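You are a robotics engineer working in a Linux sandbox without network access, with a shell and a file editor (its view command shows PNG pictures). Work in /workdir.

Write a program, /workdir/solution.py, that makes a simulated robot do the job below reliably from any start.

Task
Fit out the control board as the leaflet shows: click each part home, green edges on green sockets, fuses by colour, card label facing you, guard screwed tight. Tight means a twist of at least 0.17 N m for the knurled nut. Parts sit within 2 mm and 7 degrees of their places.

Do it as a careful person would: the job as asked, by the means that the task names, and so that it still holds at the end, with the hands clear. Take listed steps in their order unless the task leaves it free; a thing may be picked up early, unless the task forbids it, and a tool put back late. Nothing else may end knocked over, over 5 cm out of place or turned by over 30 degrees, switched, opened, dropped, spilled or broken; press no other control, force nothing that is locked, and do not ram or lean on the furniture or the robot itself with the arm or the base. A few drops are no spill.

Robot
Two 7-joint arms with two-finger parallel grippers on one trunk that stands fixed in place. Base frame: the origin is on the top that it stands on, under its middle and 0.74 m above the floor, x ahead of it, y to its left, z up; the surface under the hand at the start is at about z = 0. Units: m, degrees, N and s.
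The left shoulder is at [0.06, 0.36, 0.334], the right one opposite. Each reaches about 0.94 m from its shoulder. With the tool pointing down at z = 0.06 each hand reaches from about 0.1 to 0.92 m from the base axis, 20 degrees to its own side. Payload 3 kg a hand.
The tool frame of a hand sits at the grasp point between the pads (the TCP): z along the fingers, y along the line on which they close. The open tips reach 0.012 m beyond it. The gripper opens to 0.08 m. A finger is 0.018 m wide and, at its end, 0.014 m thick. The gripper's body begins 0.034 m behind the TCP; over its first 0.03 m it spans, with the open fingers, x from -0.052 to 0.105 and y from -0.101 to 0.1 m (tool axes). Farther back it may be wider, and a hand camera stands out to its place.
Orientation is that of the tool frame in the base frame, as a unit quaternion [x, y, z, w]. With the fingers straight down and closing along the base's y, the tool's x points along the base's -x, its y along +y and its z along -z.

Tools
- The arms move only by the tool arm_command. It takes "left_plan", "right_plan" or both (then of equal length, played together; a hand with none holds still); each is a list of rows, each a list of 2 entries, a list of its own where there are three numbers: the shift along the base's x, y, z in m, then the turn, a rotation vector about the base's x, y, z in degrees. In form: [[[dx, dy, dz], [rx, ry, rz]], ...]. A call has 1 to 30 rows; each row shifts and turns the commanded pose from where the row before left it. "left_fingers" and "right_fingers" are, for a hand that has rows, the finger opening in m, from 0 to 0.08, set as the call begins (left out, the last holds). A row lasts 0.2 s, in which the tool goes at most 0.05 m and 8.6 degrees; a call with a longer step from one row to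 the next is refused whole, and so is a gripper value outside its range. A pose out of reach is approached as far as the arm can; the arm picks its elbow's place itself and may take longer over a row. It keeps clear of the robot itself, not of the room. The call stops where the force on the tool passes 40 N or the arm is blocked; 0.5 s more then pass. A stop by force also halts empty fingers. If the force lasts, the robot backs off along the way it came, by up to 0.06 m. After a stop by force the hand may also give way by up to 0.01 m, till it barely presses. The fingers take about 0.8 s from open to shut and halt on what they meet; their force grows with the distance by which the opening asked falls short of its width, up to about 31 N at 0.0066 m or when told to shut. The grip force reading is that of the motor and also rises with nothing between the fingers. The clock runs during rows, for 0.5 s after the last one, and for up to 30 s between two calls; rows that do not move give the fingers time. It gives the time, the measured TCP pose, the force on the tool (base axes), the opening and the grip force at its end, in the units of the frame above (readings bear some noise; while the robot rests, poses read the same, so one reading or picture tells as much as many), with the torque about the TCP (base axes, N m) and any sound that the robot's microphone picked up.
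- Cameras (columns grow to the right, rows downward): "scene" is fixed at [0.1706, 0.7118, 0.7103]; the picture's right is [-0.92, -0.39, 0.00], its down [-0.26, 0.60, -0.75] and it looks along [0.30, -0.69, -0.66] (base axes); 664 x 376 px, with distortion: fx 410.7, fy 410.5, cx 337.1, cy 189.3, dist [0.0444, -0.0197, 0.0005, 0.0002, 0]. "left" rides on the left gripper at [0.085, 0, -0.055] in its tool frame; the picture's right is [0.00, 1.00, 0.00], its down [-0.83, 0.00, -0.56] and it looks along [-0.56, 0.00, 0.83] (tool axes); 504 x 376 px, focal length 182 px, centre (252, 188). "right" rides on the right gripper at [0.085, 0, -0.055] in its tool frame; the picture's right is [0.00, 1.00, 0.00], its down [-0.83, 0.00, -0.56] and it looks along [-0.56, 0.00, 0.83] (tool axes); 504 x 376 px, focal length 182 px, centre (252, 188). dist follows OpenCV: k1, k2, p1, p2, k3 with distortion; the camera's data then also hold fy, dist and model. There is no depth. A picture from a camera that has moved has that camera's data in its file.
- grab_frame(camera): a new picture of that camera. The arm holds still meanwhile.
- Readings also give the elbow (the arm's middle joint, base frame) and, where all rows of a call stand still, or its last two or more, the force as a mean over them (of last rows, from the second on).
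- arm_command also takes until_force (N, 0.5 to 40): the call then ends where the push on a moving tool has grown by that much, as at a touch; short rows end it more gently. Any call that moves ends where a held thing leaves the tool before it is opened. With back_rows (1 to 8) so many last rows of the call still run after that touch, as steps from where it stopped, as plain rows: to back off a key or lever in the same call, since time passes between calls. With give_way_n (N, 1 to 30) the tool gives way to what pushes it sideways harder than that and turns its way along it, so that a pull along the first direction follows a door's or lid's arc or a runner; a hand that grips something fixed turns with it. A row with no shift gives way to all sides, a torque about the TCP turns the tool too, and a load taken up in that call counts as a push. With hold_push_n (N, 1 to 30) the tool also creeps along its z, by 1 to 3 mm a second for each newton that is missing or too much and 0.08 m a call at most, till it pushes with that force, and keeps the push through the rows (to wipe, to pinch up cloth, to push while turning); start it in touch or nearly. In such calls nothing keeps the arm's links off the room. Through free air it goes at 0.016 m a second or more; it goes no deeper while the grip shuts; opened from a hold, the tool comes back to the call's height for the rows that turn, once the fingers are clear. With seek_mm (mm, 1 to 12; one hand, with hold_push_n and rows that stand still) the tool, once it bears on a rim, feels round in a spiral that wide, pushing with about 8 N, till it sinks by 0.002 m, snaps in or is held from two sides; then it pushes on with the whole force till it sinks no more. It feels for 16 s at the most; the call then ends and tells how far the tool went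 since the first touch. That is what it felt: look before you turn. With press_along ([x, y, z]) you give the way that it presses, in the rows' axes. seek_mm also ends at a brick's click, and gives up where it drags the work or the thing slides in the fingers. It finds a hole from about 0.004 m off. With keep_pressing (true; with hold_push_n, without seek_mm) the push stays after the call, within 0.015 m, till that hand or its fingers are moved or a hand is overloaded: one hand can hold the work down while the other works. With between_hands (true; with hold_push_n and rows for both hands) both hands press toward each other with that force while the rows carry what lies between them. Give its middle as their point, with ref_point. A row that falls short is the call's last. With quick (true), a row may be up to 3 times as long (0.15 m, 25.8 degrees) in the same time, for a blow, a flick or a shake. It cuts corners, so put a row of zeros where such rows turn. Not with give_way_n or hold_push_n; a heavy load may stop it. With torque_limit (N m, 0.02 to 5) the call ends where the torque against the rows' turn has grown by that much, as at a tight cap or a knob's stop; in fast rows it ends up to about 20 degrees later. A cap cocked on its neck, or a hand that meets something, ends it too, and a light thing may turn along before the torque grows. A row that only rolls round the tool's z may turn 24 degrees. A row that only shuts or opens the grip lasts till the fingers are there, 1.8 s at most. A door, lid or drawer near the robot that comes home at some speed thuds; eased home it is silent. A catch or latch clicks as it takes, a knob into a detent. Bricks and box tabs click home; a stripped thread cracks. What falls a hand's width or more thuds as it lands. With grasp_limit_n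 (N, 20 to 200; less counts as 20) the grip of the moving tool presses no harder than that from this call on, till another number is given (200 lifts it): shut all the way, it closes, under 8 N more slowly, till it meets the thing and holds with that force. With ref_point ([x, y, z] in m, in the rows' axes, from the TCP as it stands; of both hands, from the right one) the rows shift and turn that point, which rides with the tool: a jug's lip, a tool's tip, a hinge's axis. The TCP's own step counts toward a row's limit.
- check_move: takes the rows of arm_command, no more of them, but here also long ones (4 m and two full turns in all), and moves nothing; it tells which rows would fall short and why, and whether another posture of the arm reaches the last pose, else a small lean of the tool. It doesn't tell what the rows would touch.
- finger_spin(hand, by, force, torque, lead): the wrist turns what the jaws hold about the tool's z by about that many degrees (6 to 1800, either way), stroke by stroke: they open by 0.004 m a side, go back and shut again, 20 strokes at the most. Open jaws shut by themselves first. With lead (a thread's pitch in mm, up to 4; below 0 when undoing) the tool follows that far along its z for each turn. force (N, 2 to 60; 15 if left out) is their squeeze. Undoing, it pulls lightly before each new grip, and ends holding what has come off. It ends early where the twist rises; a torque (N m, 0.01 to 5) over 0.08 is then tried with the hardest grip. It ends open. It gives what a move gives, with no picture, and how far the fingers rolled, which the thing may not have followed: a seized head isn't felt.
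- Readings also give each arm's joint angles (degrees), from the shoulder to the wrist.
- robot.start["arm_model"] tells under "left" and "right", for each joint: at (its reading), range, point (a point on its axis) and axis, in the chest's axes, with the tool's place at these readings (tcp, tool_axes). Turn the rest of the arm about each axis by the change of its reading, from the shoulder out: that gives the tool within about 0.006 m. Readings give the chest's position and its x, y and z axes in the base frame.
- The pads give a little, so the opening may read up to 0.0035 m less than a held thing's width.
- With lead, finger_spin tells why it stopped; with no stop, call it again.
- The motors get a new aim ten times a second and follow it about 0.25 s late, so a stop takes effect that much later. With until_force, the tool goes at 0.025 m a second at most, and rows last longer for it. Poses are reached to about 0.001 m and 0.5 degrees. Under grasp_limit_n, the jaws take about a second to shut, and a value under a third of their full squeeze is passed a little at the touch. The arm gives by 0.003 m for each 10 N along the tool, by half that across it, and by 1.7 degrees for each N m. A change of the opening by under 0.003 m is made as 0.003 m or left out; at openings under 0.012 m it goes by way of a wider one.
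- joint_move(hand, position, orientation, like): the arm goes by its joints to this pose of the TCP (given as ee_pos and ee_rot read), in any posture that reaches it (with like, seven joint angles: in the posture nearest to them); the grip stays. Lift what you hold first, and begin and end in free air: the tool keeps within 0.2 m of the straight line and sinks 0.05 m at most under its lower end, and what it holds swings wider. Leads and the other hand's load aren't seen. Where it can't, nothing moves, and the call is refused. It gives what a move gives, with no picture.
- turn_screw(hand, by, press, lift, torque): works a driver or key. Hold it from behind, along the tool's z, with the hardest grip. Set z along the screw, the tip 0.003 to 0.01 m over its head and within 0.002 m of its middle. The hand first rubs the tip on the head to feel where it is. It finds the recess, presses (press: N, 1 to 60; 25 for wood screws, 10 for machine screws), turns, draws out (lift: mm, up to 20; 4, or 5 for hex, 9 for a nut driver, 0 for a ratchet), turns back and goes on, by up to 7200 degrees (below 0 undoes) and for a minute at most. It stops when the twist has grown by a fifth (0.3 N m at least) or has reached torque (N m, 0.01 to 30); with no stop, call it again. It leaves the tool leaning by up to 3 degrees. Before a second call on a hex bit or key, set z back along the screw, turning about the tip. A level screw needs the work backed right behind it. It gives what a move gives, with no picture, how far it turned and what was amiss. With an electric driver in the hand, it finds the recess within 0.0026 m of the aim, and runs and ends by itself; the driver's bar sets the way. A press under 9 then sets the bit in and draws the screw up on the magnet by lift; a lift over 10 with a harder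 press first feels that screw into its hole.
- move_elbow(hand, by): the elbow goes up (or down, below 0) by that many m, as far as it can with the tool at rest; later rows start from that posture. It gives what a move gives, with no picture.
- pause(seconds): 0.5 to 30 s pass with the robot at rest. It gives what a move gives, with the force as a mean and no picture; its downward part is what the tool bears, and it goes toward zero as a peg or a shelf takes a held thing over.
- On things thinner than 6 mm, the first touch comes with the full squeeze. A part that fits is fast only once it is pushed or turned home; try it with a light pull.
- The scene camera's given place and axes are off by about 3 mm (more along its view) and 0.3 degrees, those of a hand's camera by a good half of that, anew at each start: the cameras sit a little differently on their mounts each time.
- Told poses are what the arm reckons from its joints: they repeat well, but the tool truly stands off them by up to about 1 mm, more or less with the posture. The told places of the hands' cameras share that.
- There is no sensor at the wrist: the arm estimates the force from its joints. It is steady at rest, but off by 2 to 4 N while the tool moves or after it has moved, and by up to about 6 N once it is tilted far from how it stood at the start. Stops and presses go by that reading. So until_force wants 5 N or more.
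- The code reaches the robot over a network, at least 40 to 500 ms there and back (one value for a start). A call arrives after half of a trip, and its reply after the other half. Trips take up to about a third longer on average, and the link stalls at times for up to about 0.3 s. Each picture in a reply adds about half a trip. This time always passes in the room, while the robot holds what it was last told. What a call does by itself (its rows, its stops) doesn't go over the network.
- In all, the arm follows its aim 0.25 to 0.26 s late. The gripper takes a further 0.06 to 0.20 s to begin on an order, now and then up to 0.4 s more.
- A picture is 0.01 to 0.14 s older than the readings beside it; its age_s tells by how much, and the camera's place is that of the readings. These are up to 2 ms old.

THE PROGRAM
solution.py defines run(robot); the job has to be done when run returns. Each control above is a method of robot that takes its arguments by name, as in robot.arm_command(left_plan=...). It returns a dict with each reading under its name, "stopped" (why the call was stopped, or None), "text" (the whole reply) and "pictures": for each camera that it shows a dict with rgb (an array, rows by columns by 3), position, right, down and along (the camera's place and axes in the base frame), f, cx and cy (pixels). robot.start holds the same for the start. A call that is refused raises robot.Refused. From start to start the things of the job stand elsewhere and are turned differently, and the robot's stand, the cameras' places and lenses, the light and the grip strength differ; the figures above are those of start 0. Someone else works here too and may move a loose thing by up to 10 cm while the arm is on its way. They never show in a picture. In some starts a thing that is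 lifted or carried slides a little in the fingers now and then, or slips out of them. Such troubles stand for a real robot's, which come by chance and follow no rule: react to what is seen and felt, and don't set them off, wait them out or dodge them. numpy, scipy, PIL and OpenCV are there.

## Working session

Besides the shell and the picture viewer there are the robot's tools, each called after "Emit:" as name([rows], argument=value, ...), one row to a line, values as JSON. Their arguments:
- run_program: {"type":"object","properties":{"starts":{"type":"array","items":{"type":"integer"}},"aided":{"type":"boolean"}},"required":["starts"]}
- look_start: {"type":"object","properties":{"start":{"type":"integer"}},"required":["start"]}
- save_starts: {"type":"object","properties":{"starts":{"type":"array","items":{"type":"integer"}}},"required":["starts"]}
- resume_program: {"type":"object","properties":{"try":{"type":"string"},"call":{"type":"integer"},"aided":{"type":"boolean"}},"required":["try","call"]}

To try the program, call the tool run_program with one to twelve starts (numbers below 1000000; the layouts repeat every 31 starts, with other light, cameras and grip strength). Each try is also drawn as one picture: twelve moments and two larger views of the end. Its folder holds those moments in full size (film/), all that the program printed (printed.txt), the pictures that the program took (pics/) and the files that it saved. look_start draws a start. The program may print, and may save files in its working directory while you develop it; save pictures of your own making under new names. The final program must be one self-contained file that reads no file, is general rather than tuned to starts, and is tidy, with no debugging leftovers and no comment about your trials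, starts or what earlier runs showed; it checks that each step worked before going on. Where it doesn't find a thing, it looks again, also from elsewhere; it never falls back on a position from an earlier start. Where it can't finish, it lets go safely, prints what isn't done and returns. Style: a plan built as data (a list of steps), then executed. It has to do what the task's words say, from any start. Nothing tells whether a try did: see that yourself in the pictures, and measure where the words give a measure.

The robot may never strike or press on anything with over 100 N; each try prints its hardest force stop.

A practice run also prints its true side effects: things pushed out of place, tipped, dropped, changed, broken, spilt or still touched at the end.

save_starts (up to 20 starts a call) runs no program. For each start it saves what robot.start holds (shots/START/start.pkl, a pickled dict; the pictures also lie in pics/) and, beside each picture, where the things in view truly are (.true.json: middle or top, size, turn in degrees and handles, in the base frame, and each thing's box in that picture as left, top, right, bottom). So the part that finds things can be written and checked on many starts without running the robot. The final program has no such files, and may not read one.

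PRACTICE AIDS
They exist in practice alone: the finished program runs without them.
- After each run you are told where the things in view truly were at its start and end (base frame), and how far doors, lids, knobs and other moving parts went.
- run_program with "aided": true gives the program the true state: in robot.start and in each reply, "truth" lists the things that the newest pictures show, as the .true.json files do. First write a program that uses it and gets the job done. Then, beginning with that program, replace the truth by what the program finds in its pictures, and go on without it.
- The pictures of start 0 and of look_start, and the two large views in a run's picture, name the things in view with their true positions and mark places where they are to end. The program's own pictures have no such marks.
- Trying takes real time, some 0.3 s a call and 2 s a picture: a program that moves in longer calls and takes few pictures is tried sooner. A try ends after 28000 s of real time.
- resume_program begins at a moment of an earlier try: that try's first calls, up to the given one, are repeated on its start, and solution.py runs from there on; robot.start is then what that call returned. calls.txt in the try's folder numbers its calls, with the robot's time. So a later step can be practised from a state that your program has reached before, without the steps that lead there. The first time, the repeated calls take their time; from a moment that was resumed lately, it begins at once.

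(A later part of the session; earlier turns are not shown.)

```bash
cd /workdir && ls && wc -l src/*.py && cat build.sh && cat src/i_work.py
```

```text
__pycache__
base.py
build.sh
cal.py
chaos.py
cond.py
dev.py
hook.py
lg.sh
meas.py
mont.py
pics
py
rb.py
runs
sh.sh
shots
slips.py
solution.py
src
src_v1
start0
sub.py
sv
tmp
weird.py
   96 src/a_math.py
  253 src/b_render.py
   51 src/c_space.py
  220 src/d_models.py
  333 src/e_seeing.py
  181 src/f_table.py
  330 src/g_arms.py
  239 src/h_planning.py
  370 src/i_work.py
 2073 total
#!/bin/sh
# build.sh [extra files]: src + extras -> solution.py
cd /workdir; cat src/[a-z]_*.py "$@" > solution.py; (cd tmp && python -c "import runpy; runpy.run_path('../solution.py')['run']") && wc -l solution.py; python -m pyflakes solution.py 2>/dev/null | head


# ---------------------------------------------------------------- the work

LOOKOUTS = [                    # camera places (x, y to the hand's own side, z), for a first and for a further look
    [(0.40, 0.42, 0.38), (0.40, 0.15, 0.38), (0.26, 0.15, 0.27), (0.27, 0.42, 0.27)],
    [(0.44, 0.28, 0.39), (0.33, 0.28, 0.25), (0.33, 0.06, 0.25), (0.22, 0.20, 0.23)]]
LOOKING_DOWN = Ry(34.2) @ DOWN
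TRIES = 8
PITCH = 1 * MM                  # of the studs' thread


class Fitter:
    """Carries out the steps with both arms."""

    def __init__(self, robot):
        readings = dict(robot.start)
        self.arms = {hand: Arm(robot, readings, hand) for hand in SIDES}
        self.table = Table()
        self.planner = Planner(self.table)
        self.looks = 0          # how many sets of lookouts the present knowledge comes from

    # getting about

    def travel(self, arm, goal, fingers=None, then=()):
        """Takes the hand through free air to the goal, in a posture in which it can go on through the poses."""
        blocks = self.table.blocks() + TABLE_TOP + self.arms[OTHER[arm.hand]].blocks()
        chain = easy_chain(arm.hand, [goal, *then])
        if fingers and abs(arm.opening - fingers) > 2 * MM:
            arm.set_fingers(fingers)
        for posture in [] if chain is None else route(arm.hand, arm.joints, chain[0], arm.balls(), blocks):
            before = arm.joints
            if arm.swing(posture):
                arm.swing(before)
                break
        if not arm.is_at(goal) or (then and not arm.can_follow(then)):
            self.planner.bar(arm.hand, goal)
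            raise Unreachable(f'the {arm.hand} hand does not get to {np.round(goal.p, 2)}')

    def rest(self, arm):
        if not arm.is_at(rest_pose(arm.hand), 0.02):
            self.travel(arm, rest_pose(arm.hand))

    def clear_for(self, arm):
        self.rest(self.arms[OTHER[arm.hand]])

    # looking

    def survey(self, wanted):
        """Looks the table over from above; when called again at once, from further places too."""
        views = []
        self.looks = min(self.looks + 1, len(LOOKOUTS))
        for arm in sorted(self.arms.values(), key=lambda arm: arm.is_at(rest_pose(arm.hand), 0.02)):
            pictures = []
            for x, y, z in itertools.chain(*LOOKOUTS[:self.looks]):
                with contextlib.suppress(Unreachable):
                    self.travel(arm, Pose((x, y * SIDES[arm.hand], z) - LOOKING_DOWN @ CAMERA.p, LOOKING_DOWN), 0.08)
                    pictures.append(arm.picture())
            if len(pictures) > 2:
                arm.mount, arm.white = mount_shift(pictures), table_colour(pictures)
            views += [hand_view(picture, arm.opening, arm.mount, arm.white) for picture in pictures]
            self.rest(arm)
        self.table.survey(views, wanted)
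        self.planner.known.clear()

    def look_again(self, arm, thing):
        seen = self.table.seen_again(arm.look(), thing)
        if not seen:
            raise Lost(f'the {thing.kind.name} is no longer where it was')
        self.table.loose[self.table.loose.index(thing)] = seen
        return seen

    # taking, passing and putting down

    def fetch(self, step):
        """Gets a part of the step's kind into a hand that can seat it, and gives that arm."""
        for _ in range(10):
            way = self.planner.best_way(step)
            if not way:
                self.planner.barred.clear()
                raise Lost(f'no {step.kind.name} is found within reach')
            arm = self.arms[way.hand]
            if not self.take(arm, way.thing, way.grasp):
                continue
            if not way.in_place:
                lifted = arm.pose.raised(LIFT)
                arm.follow(line(arm.pose, lifted, 0.005) + line(lifted, lifted.backed(HOVER), 0.015))
            if way.aside:
                self.put_down(arm, way.aside)
            else:
                return self.pass_on(arm, way) if way.meeting else arm
        raise Setback(f'the {step.kind.name} does not come to hand')

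    def take(self, arm, thing, grasp):
        """Takes hold of the thing, unless the hand doesn't get there or a closer look shows it lying otherwise."""
        hover, *onward = approach(thing.pose @ grasp.pose)
        self.clear_for(arm)
        try:
            self.travel(arm, hover, grasp.width + SPARE, onward)
        except Unreachable:
            return False
        seen = self.look_again(arm, thing)
        if norm(seen.middle - thing.middle) > 0.006 or norm(turn_between(seen.pose.R, thing.pose.R)) > 10:
            return False
        grasp = self.planner.eased(seen, grasp) or grasp
        tool = seen.pose @ grasp.pose
        arm.follow(line(arm.pose, tool.backed(0.04), 0.012) + line(tool.backed(0.04), tool.backed(0.025)))
        if not (self.reach_in(arm, tool, seen) and arm.pinch(grasp)):
            self.planner.bar(arm.hand, tool)
            arm.move_to(tool.backed(HOVER))
            raise Lost(f'the {arm.hand} hand did not get hold of the {thing.kind.name}')
        self.table.loose.remove(seen)
        arm.hold(seen.kind, grasp, seen.pose.R)
        return True

    def reach_in(self, arm, tool, thing):
        """Lowers the open fingers round the thing, down to its support if that is close. Tells if they got there."""
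        tips = carried(hand_balls(round(arm.opening / MM)), [tool])
        if clearances(tips, self.table.blocks(thing) + TABLE_TOP)[0] > 1.2 * MM:
            arm.feel_to(tool)
        elif not (arm.feel_to(tool.raised(0.002)) or arm.feel_to(tool.raised(-0.0045))):
            arm.move_to(tool)
        return arm.is_at(tool)

    def put_down(self, arm, pose):
        """Sets the load down at the pose and draws the hand back."""
        tool = pose @ arm.load.pose.inverse()
        self.travel(arm, tool.backed(HOVER).raised(LIFT), then=[tool.raised(LIFT), tool])
        arm.move_to(tool.raised(0.010), 0.015)
        arm.feel_to(tool.raised(-0.004))
        self.table.loose.append(Thing(arm.load.kind, pose))
        arm.release(SPARE)
        arm.move_to(tool.backed(HOVER), 0.015)

    def pass_on(self, giver, way):
        """Holds the load out for the other hand to take, and gives that arm."""
        taker, second = self.arms[OTHER[giver.hand]], way.second
        offered = way.meeting @ way.grasp.pose
        self.travel(giver, offered, then=[offered.backed(HOVER)])
        giver.inspect_load(giver.look())
        tool = giver.held.pose @ second.pose
        self.travel(taker, tool.backed(0.045), second.width + SPARE, [tool])
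        try:
            seen = self.look_at_offer(taker, giver)
            tool = Pose(seen.middle - giver.held.middle) @ tool
            taker.move_to(tool.backed(0.018), 0.012)
            taker.feel_to(tool)
            if not (taker.is_at(tool, 0.0025) and taker.pinch(second)):
                self.planner.bar(taker.hand, tool)
                raise Setback(f'the {taker.hand} hand did not get hold of the {seen.kind.name}')
        except Setback:
            taker.move_to(tool.backed(HOVER), 0.015)
            raise
        taker.hold(seen.kind, second, UPRIGHT)
        giver.release(SPARE)
        giver.move_to(giver.pose.backed(HOVER), 0.015)
        self.rest(giver)
        return taker

    def look_at_offer(self, taker, giver):
        """The part that the giver holds out, as the taker's camera shows it."""
        pads = pads_mesh(giver.opening).placed(giver.pose)
        return refined([taker.look()], giver.held, (2, 2, 2, 0.5), (2.0, 1.2, 0.8, 0.6), context=pads)

    # seating

    def aim(self, arm, step):
        """Hovers over the step's place, looks at it and at the load, and gives the tool's pose with the part home."""
        effort, seat = self.planner.seating(arm.hand, arm.load.pose, arm.grasp.width, step)
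        if effort == NEVER:
            raise Setback(f'the {arm.hand} hand does not reach the place')
        home = self.table.board.pose @ seat @ arm.load.pose.inverse()
        self.travel(arm, home.raised(step.rim + 0.02), then=[home])
        view = arm.look()
        seated = joined(*[thing.mesh for thing in self.table.seated])
        hidden = View(view.image, view.p, view.R, view.f, view.centre, view.blocker + arm.held.mesh + seated)
        board = refined([hidden], self.table.board, (3, 3, 1.5, 1), (1.6, 1.0, 0.6, 0.6), 2)
        arm.inspect_load(view, board.mesh + seated)
        if is_turned_about([view], arm.held, 15):
            raise Setback(f'the {step.kind.name} is held the wrong way round')
        return board.pose @ seat @ arm.load.pose.inverse()

    def lower(self, arm, home, step):
        """Lowers the load until it bears on something, and tells how far it then is above home."""
        above = home.raised(step.rim + 0.005)
        if arm.pose.p[2] < above.p[2]:
            arm.shift(Z * (above.p[2] - arm.pose.p[2]), 0.005)
        arm.move_to(above, 0.008)
        if arm.feel_to(home.raised(-0.003)):
            arm.bear_down(6)
        return arm.pose.p[2] - home.p[2]

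    def gauge(self, arm, step):
        """Like aim, whose picture leaves open how far off the load is along the line of sight: setting it on the rim tells."""
        home = self.aim(arm, step)
        self.lower(arm, (home @ arm.load.pose).turned(Rz(step.skew)) @ arm.load.pose.inverse(), step)
        touched = arm.pose.p[2] - step.rim
        if abs(touched - home.p[2]) > 0.002:
            arm.shift(Z * 0.01, 0.005)
            home = self.aim(arm, step)
        sight = home.R @ (CAMERA.p - arm.load.pose.p)
        return home.shifted(sight * np.clip(touched - home.p[2], -0.004, 0.004) / sight[2])

    def leave(self, arm, step):
        """Lets go of the seated load and lifts the hand off."""
        self.table.seated.append(Thing(step.kind, self.table.board.pose @ step.seat))
        arm.release(0.008)
        arm.shift(Z * 0.05, 0.015)

    def click_home(self, arm, step):
        arm.clicked = False
        for radius in (1.2, 2.5, 3.5):
            home = self.gauge(arm, step)
            if self.lower(arm, home, step) > step.rim - MM:
                arm.bear_down(10, seek_mm=radius)
            if arm.pose.p[2] - home.p[2] < step.rim - MM and self.press(arm, home):
                return self.leave(arm, step)
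            arm.shift(Z * 0.02, 0.005)
        raise Setback(f'the {step.kind.name} does not click home')

    def press(self, arm, home):
        """Presses straight down, harder and harder, until the load clicks home, and then eases off."""
        start, given = arm.force, np.zeros(3)
        for _ in range(14):
            if arm.clicked or arm.force[2] > 32 or arm.pose.p[2] < home.p[2] - 0.007:
                break
            shift = np.r_[(arm.force - start)[:2] * 0.1, max((arm.force[2] - 35) * 0.3, -2)] * MM
            given += shift
            if arm.play([[shift.tolist(), STILL[1]], STILL]):
                return arm.clicked
        if arm.force[2] > 6:
            arm.shift(np.r_[-given[:2], (arm.force[2] - 3) * 0.3 * MM], 0.005)
        return arm.clicked

    def lay_on(self, arm, step):
        for _ in range(3):
            home = self.aim(arm, step)
            if self.lower(arm, home, step) > 0.004:
                arm.bear_down(8, seek_mm=3.5)
            if arm.pose.p[2] - home.p[2] < 0.003:
                return self.leave(arm, step)
            arm.shift(Z * 0.02, 0.005)
        raise Setback(f'the {step.kind.name} does not go down over the posts')

    def screw_on(self, arm, step):
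        """Starts the nut on its stud and runs it down until it is tight."""
        _, start, sweep = self.planner.stroke(arm.hand, step)
        for _ in range(3):
            if self.table.is_at_place(arm.held, step):
                seat = Pose(np.r_[arm.held.pose.p[:2], step.seat.p[2]])
                arm.bear_down(6)
            else:
                home = self.gauge(arm, step)
                seat = home @ arm.load.pose
                self.lower(arm, home, step)
            if self.start_thread(arm, sweep):
                break
            arm.shift(Z * 0.02, 0.005)
        else:
            raise Setback('the nut does not take on its stud')
        arm.load = None
        try:
            self.run_down(arm, Pose(seat.p + Z * arm.grasp.pose.p[2], start), step.rim, sweep)
        finally:
            arm.release(SPARE)
            arm.shift(Z * 0.05, 0.015)
        self.table.seated.append(Thing(NUT, seat))

    def start_thread(self, arm, sweep):
        """Turns the held nut about its own axis, and tells whether it then withstands a light pull."""
        nut, grip = arm.held.pose, arm.load.pose.inverse()
        arm.follow([nut.turned(Rz(-turn)).raised(-PITCH * turn / 360) @ grip for turn in np.arange(7.5, sweep + 1, 7.5)])
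        before = arm.pose
        arm.shift(Z * 0.005, 0.002)
        holds = arm.pose.p[2] - before.p[2] < 1.5 * MM
        if holds:
            arm.shift(Z * -0.004)
        return holds

    def run_down(self, arm, low, height, sweep):
        """Makes strokes until the twist rises twice running, and then lets a deep grip slip on the tight nut."""
        turned, firm = sweep, 0
        while firm < 2:
            if turned > 12 * 360:
                raise Lost('the nut does not get tight')
            above = max(height - PITCH * turned / 360, 0)
            self.grip_again(arm, low.raised(above))
            stopped = arm.roll(-sweep, min(PITCH * sweep / 360, above), torque_limit=0.27)
            turned, firm = turned + arm.rolled_from(low), firm + 1 if stopped else 0
        for _ in range(2):
            self.grip_again(arm, low.raised(-1.5 * MM))
            arm.roll(-min(sweep, 135))

    def grip_again(self, arm, tool):
        arm.release(SPARE)
        arm.roll(arm.rolled_from(tool))
        arm.move_to(tool)
        arm.set_fingers(0)

    # the whole job

    def get_rid(self, arm):
        """Puts the load down on a free spot, or else on whatever is below it."""
        for _ in range(4):
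            with contextlib.suppress(Unreachable):
                return self.put_down(arm, self.planner.spare_pose(arm))
        arm.feel_to(arm.pose.raised(-arm.pose.p[2]))
        arm.release(SPARE)
        arm.shift(Z * HOVER, 0.015)
        raise Lost(f'the {arm.hand} hand has set its load down where it was')

    def recover(self):
        """Puts down whatever is held, and takes both hands out of the way."""
        for arm in sorted(self.arms.values(), key=lambda arm: bool(arm.load)):
            try:
                if arm.load:
                    self.get_rid(arm)
            except Lost as setback:
                print(setback)
                self.looks = 0
            with contextlib.suppress(Unreachable):
                self.rest(arm)

    def carry_out(self, step, wanted):
        """Does one step, with fresh looks and further tries where it goes wrong, and tells whether it is done."""
        look = not self.looks
        for _ in range(TRIES):
            try:
                if look:
                    self.survey(wanted)
                step.action(self, self.fetch(step), step)
                return True
            except Setback as setback:
                print(f'{step.name}: {setback}')
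                self.recover()
                look = isinstance(setback, Lost) or not self.looks
        return False


@dataclass
class Step:
    name: str
    kind: Kind
    seat: Pose          # the part's place in the board's frame
    rim: float          # how far above that it first meets the board
    action: callable
    skew: float = 20    # the turn with which it can't go in


ACROSS = Rz(-90)        # green edges toward the green sockets, and the card's label toward the robot
PLAN = [
    *[Step(f'driver {name}', DRIVER, at(0, y, 17.1, ACROSS), 6 * MM, Fitter.click_home)
      for name, y in zip(('E1', 'E0', 'Z', 'Y', 'X'), DRIVER_YS)],
    Step('blue fuse', BLUE_FUSE, at(FRONT_X, BLUE_Y, 16.6, ACROSS), 6.4 * MM, Fitter.click_home),
    Step('yellow fuse', YELLOW_FUSE, at(FRONT_X, YELLOW_Y, 16.6, ACROSS), 6.4 * MM, Fitter.click_home),
    Step('wireless module', MODULE, at(FRONT_X, MODULE_Y, 17.1, ACROSS), 6 * MM, Fitter.click_home),
    Step('memory card', CARD, at(FRONT_X, CARD_Y, 14.9, ACROSS), 13.7 * MM, Fitter.click_home),
    Step('guard', GUARD, at(0, 0, 46, ACROSS), 16 * MM, Fitter.lay_on),
    *[Step(f'{name} nut', NUT, at(0, y, 56), 6 * MM, Fitter.screw_on, 0) for name, y in (('right', -POST_Y), ('left', POST_Y))]]


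def run(robot):
    fitter = Fitter(robot)
    for arm in fitter.arms.values():
        arm.shift((min(0.5 - arm.pose.p[0], 0), 0, max(0.36 - arm.pose.p[2], 0)), 0.03)
    for done, step in enumerate(PLAN):
        if not fitter.carry_out(step, [later.kind for later in PLAN[done:]]):
            print('Not done:', ', '.join(later.name for later in PLAN[done:]))
            break
    fitter.recover()
```

```bash
cd /workdir && cat src/a_math.py src/c_space.py src/g_arms.py
```

```text
"""Fits out the control board: drivers, fuses, wireless module, memory card, guard and nuts."""
import contextlib
import functools
import heapq
import itertools
import re
from dataclasses import dataclass, field, replace

import cv2
import numpy as np
from scipy.spatial.transform import Rotation

MM = 0.001


# ---------------------------------------------------------------- frames

def _rotation(i, j, degrees):
    a = np.radians(np.asarray(degrees, float))
    R = np.zeros(a.shape + (3, 3))
    R[..., 3 - i - j, 3 - i - j] = 1
    R[..., i, i] = R[..., j, j] = np.cos(a)
    R[..., j, i] = np.sin(a)
    R[..., i, j] = -np.sin(a)
    return R


def Rx(degrees):
    return _rotation(1, 2, degrees)


def Ry(degrees):
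    return _rotation(2, 0, degrees)


def Rz(degrees):
    return _rotation(0, 1, degrees)


def turn_between(R0, R1):
    """The rotation vector, in degrees and base axes, that takes R0 to R1."""
    return Rotation.from_matrix(R1 @ R0.T).as_rotvec(degrees=True)


def turn_by(vector):
    return Rotation.from_rotvec(vector, degrees=True).as_matrix()


def heading(R):
    """The direction of the first axis, seen from above."""
    return np.degrees(np.arctan2(R[1, 0], R[0, 0]))


def norm(vector):
    return float(np.linalg.norm(vector))


def unit(vector):
    return vector / (norm(vector) + 1e-12)


class Pose:
    """A rigid frame: position p in metres and axes R."""

    def __init__(self, p=(0, 0, 0), R=np.eye(3)):
        self.p = np.array(p, float)
        self.R = np.array(R, float)

    def __matmul__(self, other):
        if isinstance(other, Pose):
            return Pose(self.p + self.R @ other.p, self.R @ other.R)
        return np.asarray(other) @ self.R.T + self.p

    def inverse(self):
        return Pose(-self.R.T @ self.p, self.R.T)

    def shifted(self, shift):
        return Pose(self.p + shift, self.R)

    def raised(self, by):
        return self.shifted((0, 0, by))

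    def backed(self, by):
        return self.shifted(-by * self.R[:, 2])

    def turned(self, R):
        return Pose(self.p, R @ self.R)


def at(x, y, z, R=np.eye(3)):
    """A pose whose position is given in millimetres."""
    return Pose(np.array([x, y, z]) * MM, R)


X, Y, Z = UPRIGHT = np.eye(3)
DOWN = np.diag([-1.0, 1.0, -1.0])       # the tool pointing down, its camera toward the robot


# ---------------------------------------------------------------- clearances

@dataclass
class Block:
    """A box, swollen round its z by radius: one without length and breadth is a cylinder."""
    pose: Pose
    half: np.ndarray
    radius: float = 0.0


def block(x, y, long_x, long_y, z0, z1, radius=0):
    return Block(at(x, y, (z0 + z1) / 2), np.array([long_x, long_y, z1 - z0]) * MM / 2, radius * MM)


def placed(blocks, pose):
    return [Block(pose @ b.pose, b.half, b.radius) for b in blocks]


def balls_in(blocks):
    """Balls (x, y, z, radius) that fill the blocks."""
    balls = []
    for b in blocks:
        radius = np.clip(b.half.min() / 2, min(b.half.min(), 2.5 * MM), 16 * MM)
        lines = [np.linspace(-h, h, 1 + int(np.ceil(2 * h / max(1.5 * radius, 5 * MM)))) for h in b.half - radius]
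        balls += [[*(b.pose @ np.array(point)), radius] for point in itertools.product(*lines)]
    return np.array(balls)


def carried(balls, poses):
    """The balls as they stand at each of the poses."""
    return np.array([np.c_[pose @ balls[:, :3], balls[:, 3]] for pose in poses])


def clearances(sets, blocks, far=0.03):
    """For each set of balls, its least distance from the blocks, up to far."""
    gaps = np.full(len(sets), far)
    low, high = (sets[..., :3] - sets[..., 3:]).min(1) - far, (sets[..., :3] + sets[..., 3:]).max(1) + far
    for b in blocks:
        reach = abs(b.pose.R) @ b.half + b.radius
        near = ((b.pose.p + reach > low) & (b.pose.p - reach < high)).all(1)
        if near.any():
            beyond = np.maximum(abs((sets[near, :, :3] - b.pose.p) @ b.pose.R) - b.half, 0)
            aside = np.maximum(np.hypot(beyond[..., 0], beyond[..., 1]) - b.radius, 0)
            gaps[near] = np.minimum(gaps[near], (np.hypot(aside, beyond[..., 2]) - sets[near, :, 3]).min(1))
    return gaps


def gap_to(point, blocks):
    return clearances(np.array([[[*point, 0]]]), blocks)[0]


# ---------------------------------------------------------------- the arms' reach

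SIDES = {'left': 1, 'right': -1}
OTHER = {'left': 'right', 'right': 'left'}
SENSES = {'left': np.array([-1, 1, -1, 1, -1, 1, -1.0]), 'right': np.ones(7)}
LIMITS = np.array([[-164, 164], [-99, 99], [-164, 164], [6, 174], [-164, 164], [-33, 179], [-209, 119.0]])
UPPER_ARM, FOREARM, WRIST = np.array([[0.0825, 0, 0.316], [-0.0825, 0, 0.384], [-0.088, 0, 0.207]])


def shoulder(hand):
    return np.array([0.06, 0.36 * SIDES[hand], 0.334])


def rest_pose(hand):
    return Pose((0.24, 0.71 * SIDES[hand], 0.33), Rz(60 * SIDES[hand]) @ DOWN)


def postures(hand, pose):
    """The joint angles with which the arm reaches the pose, for every degree of the last joint."""
    q7 = np.arange(*LIMITS[6]) * SENSES[hand][6]
    R6 = pose.R @ Rz(-q7)
    reach = pose.p - R6 @ WRIST - shoulder(hand)
    a, b = norm(UPPER_ARM), norm(FOREARM)
    bend = ((reach ** 2).sum(1) - a * a - b * b) / (2 * a * b)
    q4 = np.degrees(np.arccos(bend.clip(-1, 1)) + np.arcsin(UPPER_ARM[0] / a) - np.arcsin(FOREARM[0] / b))
    in4, in6 = FOREARM + Ry(-q4) @ UPPER_ARM, np.einsum('nji,nj->ni', R6, reach)
    sine = -in6[:, 1] / in4[:, 0]
    real = (abs(bend) < 1) & (abs(sine) < 1)
    q4, q7, R6, in4, in6, roll = q4[real], q7[real], R6[real], in4[real], in6[real], np.degrees(np.arcsin(sine[real]))
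    found = []
    for q5 in (roll, np.copysign(180, roll) - roll):
        q6 = np.degrees(np.arctan2(in4[:, 0] * np.cos(np.radians(q5)), in4[:, 2]) - np.arctan2(in6[:, 0], in6[:, 2]))
        q6 = (q6 + 107) % 360 - 107
        R3 = R6 @ Ry(-q6) @ Rz(-q5) @ Ry(-q4)
        for s in (1, -1):
            q1, q3 = np.degrees(np.arctan2(s * R3[:, [1, 2], [2, 1]], s * R3[:, [0, 2], [2, 0]] * [1, -1])).T
            found.append(np.stack([q1, s * np.degrees(np.arccos(R3[:, 2, 2].clip(-1, 1))), q3, q4, q5, q6, q7], 1))
    found = np.vstack(found) * SENSES[hand]
    return found[((found > LIMITS[:, 0]) & (found < LIMITS[:, 1])).all(1)]


def strain(q):
    """How far postures are from an easy one, with the elbow up and every joint well inside its range."""
    spare = np.minimum(q - LIMITS[:, 0], LIMITS[:, 1] - q)
    cramped = np.maximum([15, 15, 15, 12, 30, 55, 25] - spare, 0) ** 2 @ [1, 1, 1, 2, 0.3, 0.15, 0.4]
    return cramped + q ** 2 @ [0.002, 0.002, 0.01, 0, 0.006, 0, 0]


def easiest(found, near=None):
    """The easiest of the postures, or the one that the arm slips into from near."""
    return found[np.argmin(strain(found) + (0 if near is None else 0.3 * ((found - near) ** 2).sum(1)))]


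def easy_chain(hand, poses):
    """The postures in which the arm goes through a few poses that lie close together; None if it can't."""
    options = []
    for pose in poses:
        options.append(postures(hand, pose))
        if not len(options[-1]):
            return None
    hardest = max(map(easiest, options), key=strain)
    chain = np.array([easiest(found, hardest) for found in options])
    return chain if np.ptp(chain[:, 3:], axis=0).max() < 45 else None


def links(hand, q):
    """The elbow, the wrist, the flange and the tool's pose in a posture."""
    q = q * SENSES[hand]
    R3 = Rz(q[0]) @ Ry(q[1]) @ Rz(q[2])
    R6 = R3 @ Ry(q[3]) @ Rz(q[4]) @ Ry(q[5])
    elbow = shoulder(hand) + R3 @ UPPER_ARM
    wrist = elbow + R3 @ Ry(q[3]) @ FOREARM
    return elbow, wrist, wrist + R6[:, 0] * WRIST[0], Pose(wrist + R6 @ WRIST, R6 @ Rz(q[6]))


def tool_at(hand, q):
    return links(hand, q)[3]


def arm_balls(hand, q):
    """Balls round the wrist and the forearm."""
    elbow, wrist, flange, _ = links(hand, q)
    return np.c_[np.vstack([flange, np.linspace(wrist, elbow, 6)]), np.full(7, 0.068)]


def arm_gaps(hand, chain, blocks):
    """How far the wrist and the forearm stay from the blocks, and from the other arm's shoulder, in each posture."""
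    other = block(*shoulder(OTHER[hand])[:2] / MM, 0, 0, 290, 660, 168)
    return clearances(np.array([arm_balls(hand, q) for q in chain]), blocks + [other])


@functools.lru_cache(maxsize=None)
def hand_balls(millimetres):
    """The hand at that opening, with a margin that is slight round the fingers."""
    return balls_in(hand_blocks(millimetres * MM)) * [1, 1, 1, 1.2]


def line(start, goal, step=0.04, turn_step=8.0):
    """The poses after start on the straight way to goal, no more than a row apart."""
    shift, turn = goal.p - start.p, turn_between(start.R, goal.R)
    count = int(np.ceil(max(norm(shift) / step, norm(turn) / turn_step, 1e-6)))
    return [Pose(start.p + s * shift, turn_by(s * turn) @ start.R) for s in np.arange(1, count + 1) / count]


def joint_line(first, last, step):
    """The postures after first on the joints' straight way to last, no more than a step apart."""
    count = int(abs(last - first).max() // step) + 1
    return first + np.arange(1, count + 1)[:, None] / count * (last - first)


def stations(hand, first, last, count=80):
    """Postures to go by: both ends lifted and drawn clear in several ways, and others scattered between those."""
    lifted = []
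    for q in (first, last):
        tool = tool_at(hand, q)
        x, y, _ = tool.p - shoulder(hand)
        lifted.append([np.degrees(np.arctan2(y, x)) * SENSES[hand][0], -20, 0, 140, 0, 60, q[6]])
        shifts = [Z * rise for rise in (0.04, 0.09, 0.16, 0.26)] + [(X + Z / 2) * ahead for ahead in (0.05, 0.12, 0.2)]
        for pose in [tool.backed(0.07), *map(tool.shifted, shifts)]:
            if len(found := postures(hand, pose)):
                lifted.append(easiest(found, q))
    chance = np.random.default_rng(0)
    a, b = chance.choice(lifted, (2, count))
    scattered = a + chance.random(a.shape) * (b - a) + chance.normal(0, 10, a.shape)
    return np.vstack([lifted, scattered.clip(LIMITS[:, 0] + 8, LIMITS[:, 1] - 8)])


def shortest(hand, nodes, clear):
    """The postures on the shortest clear way from the first node to the second; none if there is no way."""
    points = np.array([tool_at(hand, q).p for q in nodes])
    lengths = abs(nodes[:, None] - nodes).max(2) + 300 * np.linalg.norm(points[:, None] - points, axis=2) + 30
    lengths[:, 2:] += 0.1 * strain(nodes[2:])
    queue, reached = [(0, 0, [0])], set()
    while queue:
        _, cost, way = heapq.heappop(queue)
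        here = way[-1]
        if here in reached or (here and not all(clear(joint_line(*nodes[way[-2:]], step)).all() for step in (15, 2.5))):
            continue
        if here == 1:
            return list(nodes[way[1:]])
        reached.add(here)
        for node, length in enumerate(lengths[here]):
            heapq.heappush(queue, (cost + length + lengths[node, 1] * (node != 1), cost + length, way + [node]))
    return []


def route(hand, first, last, balls, blocks):
    """The postures by which the hand, its load and the forearm get clear from first to last."""
    ends = [tool_at(hand, q) for q in (first, last)]
    room, arm_room = clearances(carried(balls, ends), blocks), arm_gaps(hand, [first, last], blocks).min()

    def clear(chain):
        poses = [tool_at(hand, q) for q in chain]
        off = np.array([[norm(pose.p - end.p) + 0.04 * norm(pose.R - end.R) for end in ends] for pose in poses])
        needed = np.minimum((room + 0.15 * off).min(1) - 0.003, margin)
        return (clearances(carried(balls, poses), blocks) > needed) & (
            arm_gaps(hand, chain, blocks) > min(arm_room, margin / 2) - 0.005)

    between = stations(hand, first, last)
    for margin in (0.022, 0.011, 0.006):
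        if way := shortest(hand, np.vstack([first, last, between[clear(between)]]), clear):
            return way
    return []


# ---------------------------------------------------------------- driving the arms

class Setback(Exception):
    """A step did not go as planned."""


class Lost(Setback):
    """A part is not where it was taken to be."""


class Unreachable(Setback):
    """An arm finds no way to a pose."""


def rows_through(start, poses):
    return [[(b.p - a.p).tolist(), turn_between(a.R, b.R).tolist()] for a, b in zip([start] + poses, poses)]


STILL = [[0.0, 0.0, 0.0], [0.0, 0.0, 0.0]]
SPARE = 0.012           # how much wider than a part the jaws open


class Arm:
    """One arm with its hand camera. load is what it holds, with its pose in the tool frame."""

    def __init__(self, robot, readings, hand):
        self.robot, self.readings, self.hand = robot, readings, hand
        self.load = self.grasp = self.restful = None
        self.clicked = False
        self.mount, self.white = np.zeros(3), np.full(3, 128.0)

    def read(self, name):
        return np.array(self.readings[f'{self.hand}_{name}'], float)

    @property
    def pose(self):
        return Pose(self.read('ee_pos'), Rotation.from_quat(self.read('ee_rot')).as_matrix())

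    @property
    def opening(self):
        return float(self.read('opening'))

    @property
    def joints(self):
        return self.read('joint angles')

    @property
    def held(self):
        """The load as it now stands in the base frame."""
        return Thing(self.load.kind, self.pose @ self.load.pose)

    @property
    def force(self):
        return self.read('contact_force')

    def is_at(self, pose, within=0.004):
        return norm(self.pose.p - pose.p) < within and norm(turn_between(self.pose.R, pose.R)) < 2.5

    def balls(self):
        balls = hand_balls(round(self.opening / MM))
        return np.vstack([balls, balls_in(self.load.blocks)]) if self.load else balls

    def blocks(self):
        """The hand, its load and the forearm as an obstacle."""
        hand = hand_blocks(self.opening) + (self.load.blocks if self.load else [])
        return placed(hand, self.pose) + [Block(Pose(ball[:3]), np.array([0, 0, 0.05]), 0.055)
                                          for ball in arm_balls(self.hand, self.joints)]

    def note(self, reply):
        """Takes in a move's reply and tells why it was stopped, if it was. Raises Lost if the load is gone."""
        self.readings.update(reply)
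        self.clicked |= bool(re.search(r'^heard.*(snap|click)', reply['text'], re.MULTILINE))
        if self.load and ('left the tool' in (reply['stopped'] or '') or self.opening < 0.5 * MM):
            name, self.load = self.load.kind.name, None
            raise Lost(f'the {name} slipped out of the {self.hand} hand')
        return reply['stopped']

    def play(self, rows, fingers=None, **options):
        if fingers is not None:
            options[self.hand + '_fingers'] = float(np.clip(fingers, 0, 0.08))
        for first in range(0, len(rows), 30):
            if stopped := self.note(self.robot.arm_command(**{self.hand + '_plan': rows[first:first + 30]}, **options)):
                return stopped
        return None

    def swing(self, posture):
        """Goes to the posture in stretches short enough to keep to the joints' straight way."""
        for q in joint_line(self.joints, posture, 75):
            tool = tool_at(self.hand, q)
            try:
                stopped = self.note(self.robot.joint_move(
                    hand=self.hand, position=tool.p.tolist(), like=q.tolist(),
                    orientation=Rotation.from_matrix(tool.R).as_quat().tolist()))
            except self.robot.Refused:
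                poses = [self.pose] + [tool_at(self.hand, step) for step in joint_line(self.joints, q, 10)]
                stopped = self.follow([pose for a, b in zip(poses, poses[1:]) for pose in line(a, b)])
            if stopped or not self.is_at(tool, 0.01):
                return stopped or 'it fell short'
        return None

    def can_follow(self, poses):
        try:
            reply = self.robot.check_move(**{self.hand + '_plan': rows_through(self.pose, list(poses))})
        except self.robot.Refused:
            return False
        return not reply.get(f'{self.hand} hand would fall short')

    def follow(self, path, fingers=None, **options):
        return self.play(rows_through(self.pose, path), fingers, **options)

    def move_to(self, goal, step=0.02, **options):
        return self.follow(line(self.pose, goal, step), **options)

    def shift(self, vector, step=0.01, **options):
        """Shifts the commanded pose, which under load lies beyond the measured one."""
        return self.move_to(self.pose.shifted(vector), step, **options)

    def feel_to(self, goal):
        """Moves slowly toward the goal and tells whether it met something."""
        return bool(self.move_to(goal, 0.002, until_force=6))

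    def bear_down(self, force, **options):
        self.play([STILL] * 3, hold_push_n=force, press_along=[0, 0, -1], **options)

    def roll(self, degrees, sink=0.0, **options):
        """Turns the hand counterclockwise about the vertical through its TCP."""
        count = int(abs(degrees) // 23) + 1
        return self.play([[[0, 0, -sink / count], [0, 0, degrees / count]]] * count, **options)

    def rolled_from(self, tool):
        """How far the hand has turned clockwise from that pose."""
        return (heading(tool.R) - heading(self.pose.R) + 30) % 360 - 30

    def set_fingers(self, opening):
        self.play([STILL], opening)

    def pinch(self, grasp):
        """Shuts the jaws and tells whether they hold something as wide as the grasp has it; if not, they open again."""
        self.set_fingers(0)
        if max(grasp.width - grasp.slack - 3.5 * MM, 0.5 * MM) < self.opening < grasp.width + 3 * MM:
            return True
        self.set_fingers(grasp.width + SPARE)
        return False

    def hold(self, kind, grasp, restful):
        """Notes what the hand now holds and how, and an attitude in which that can be put down."""
        self.load, self.grasp, self.restful = Thing(kind, grasp.pose.inverse()), grasp, restful

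    def inspect_load(self, view, context=NOTHING):
        """Finds out from the hand's own picture how the load now sits between the pads."""
        seen = refined_in_hand(view, Thing(self.load.kind, self.grasp.pose.inverse()), context)
        if seen.share > 0.1:
            self.load = seen

    def release(self, by):
        self.load = None
        self.set_fingers(max(self.grasp.width + by, 0.014))

    def picture(self):
        return self.robot.grab_frame(camera=self.hand)['pictures'][self.hand]

    def look(self):
        return hand_view(self.picture(), self.opening, self.mount, self.white)
```

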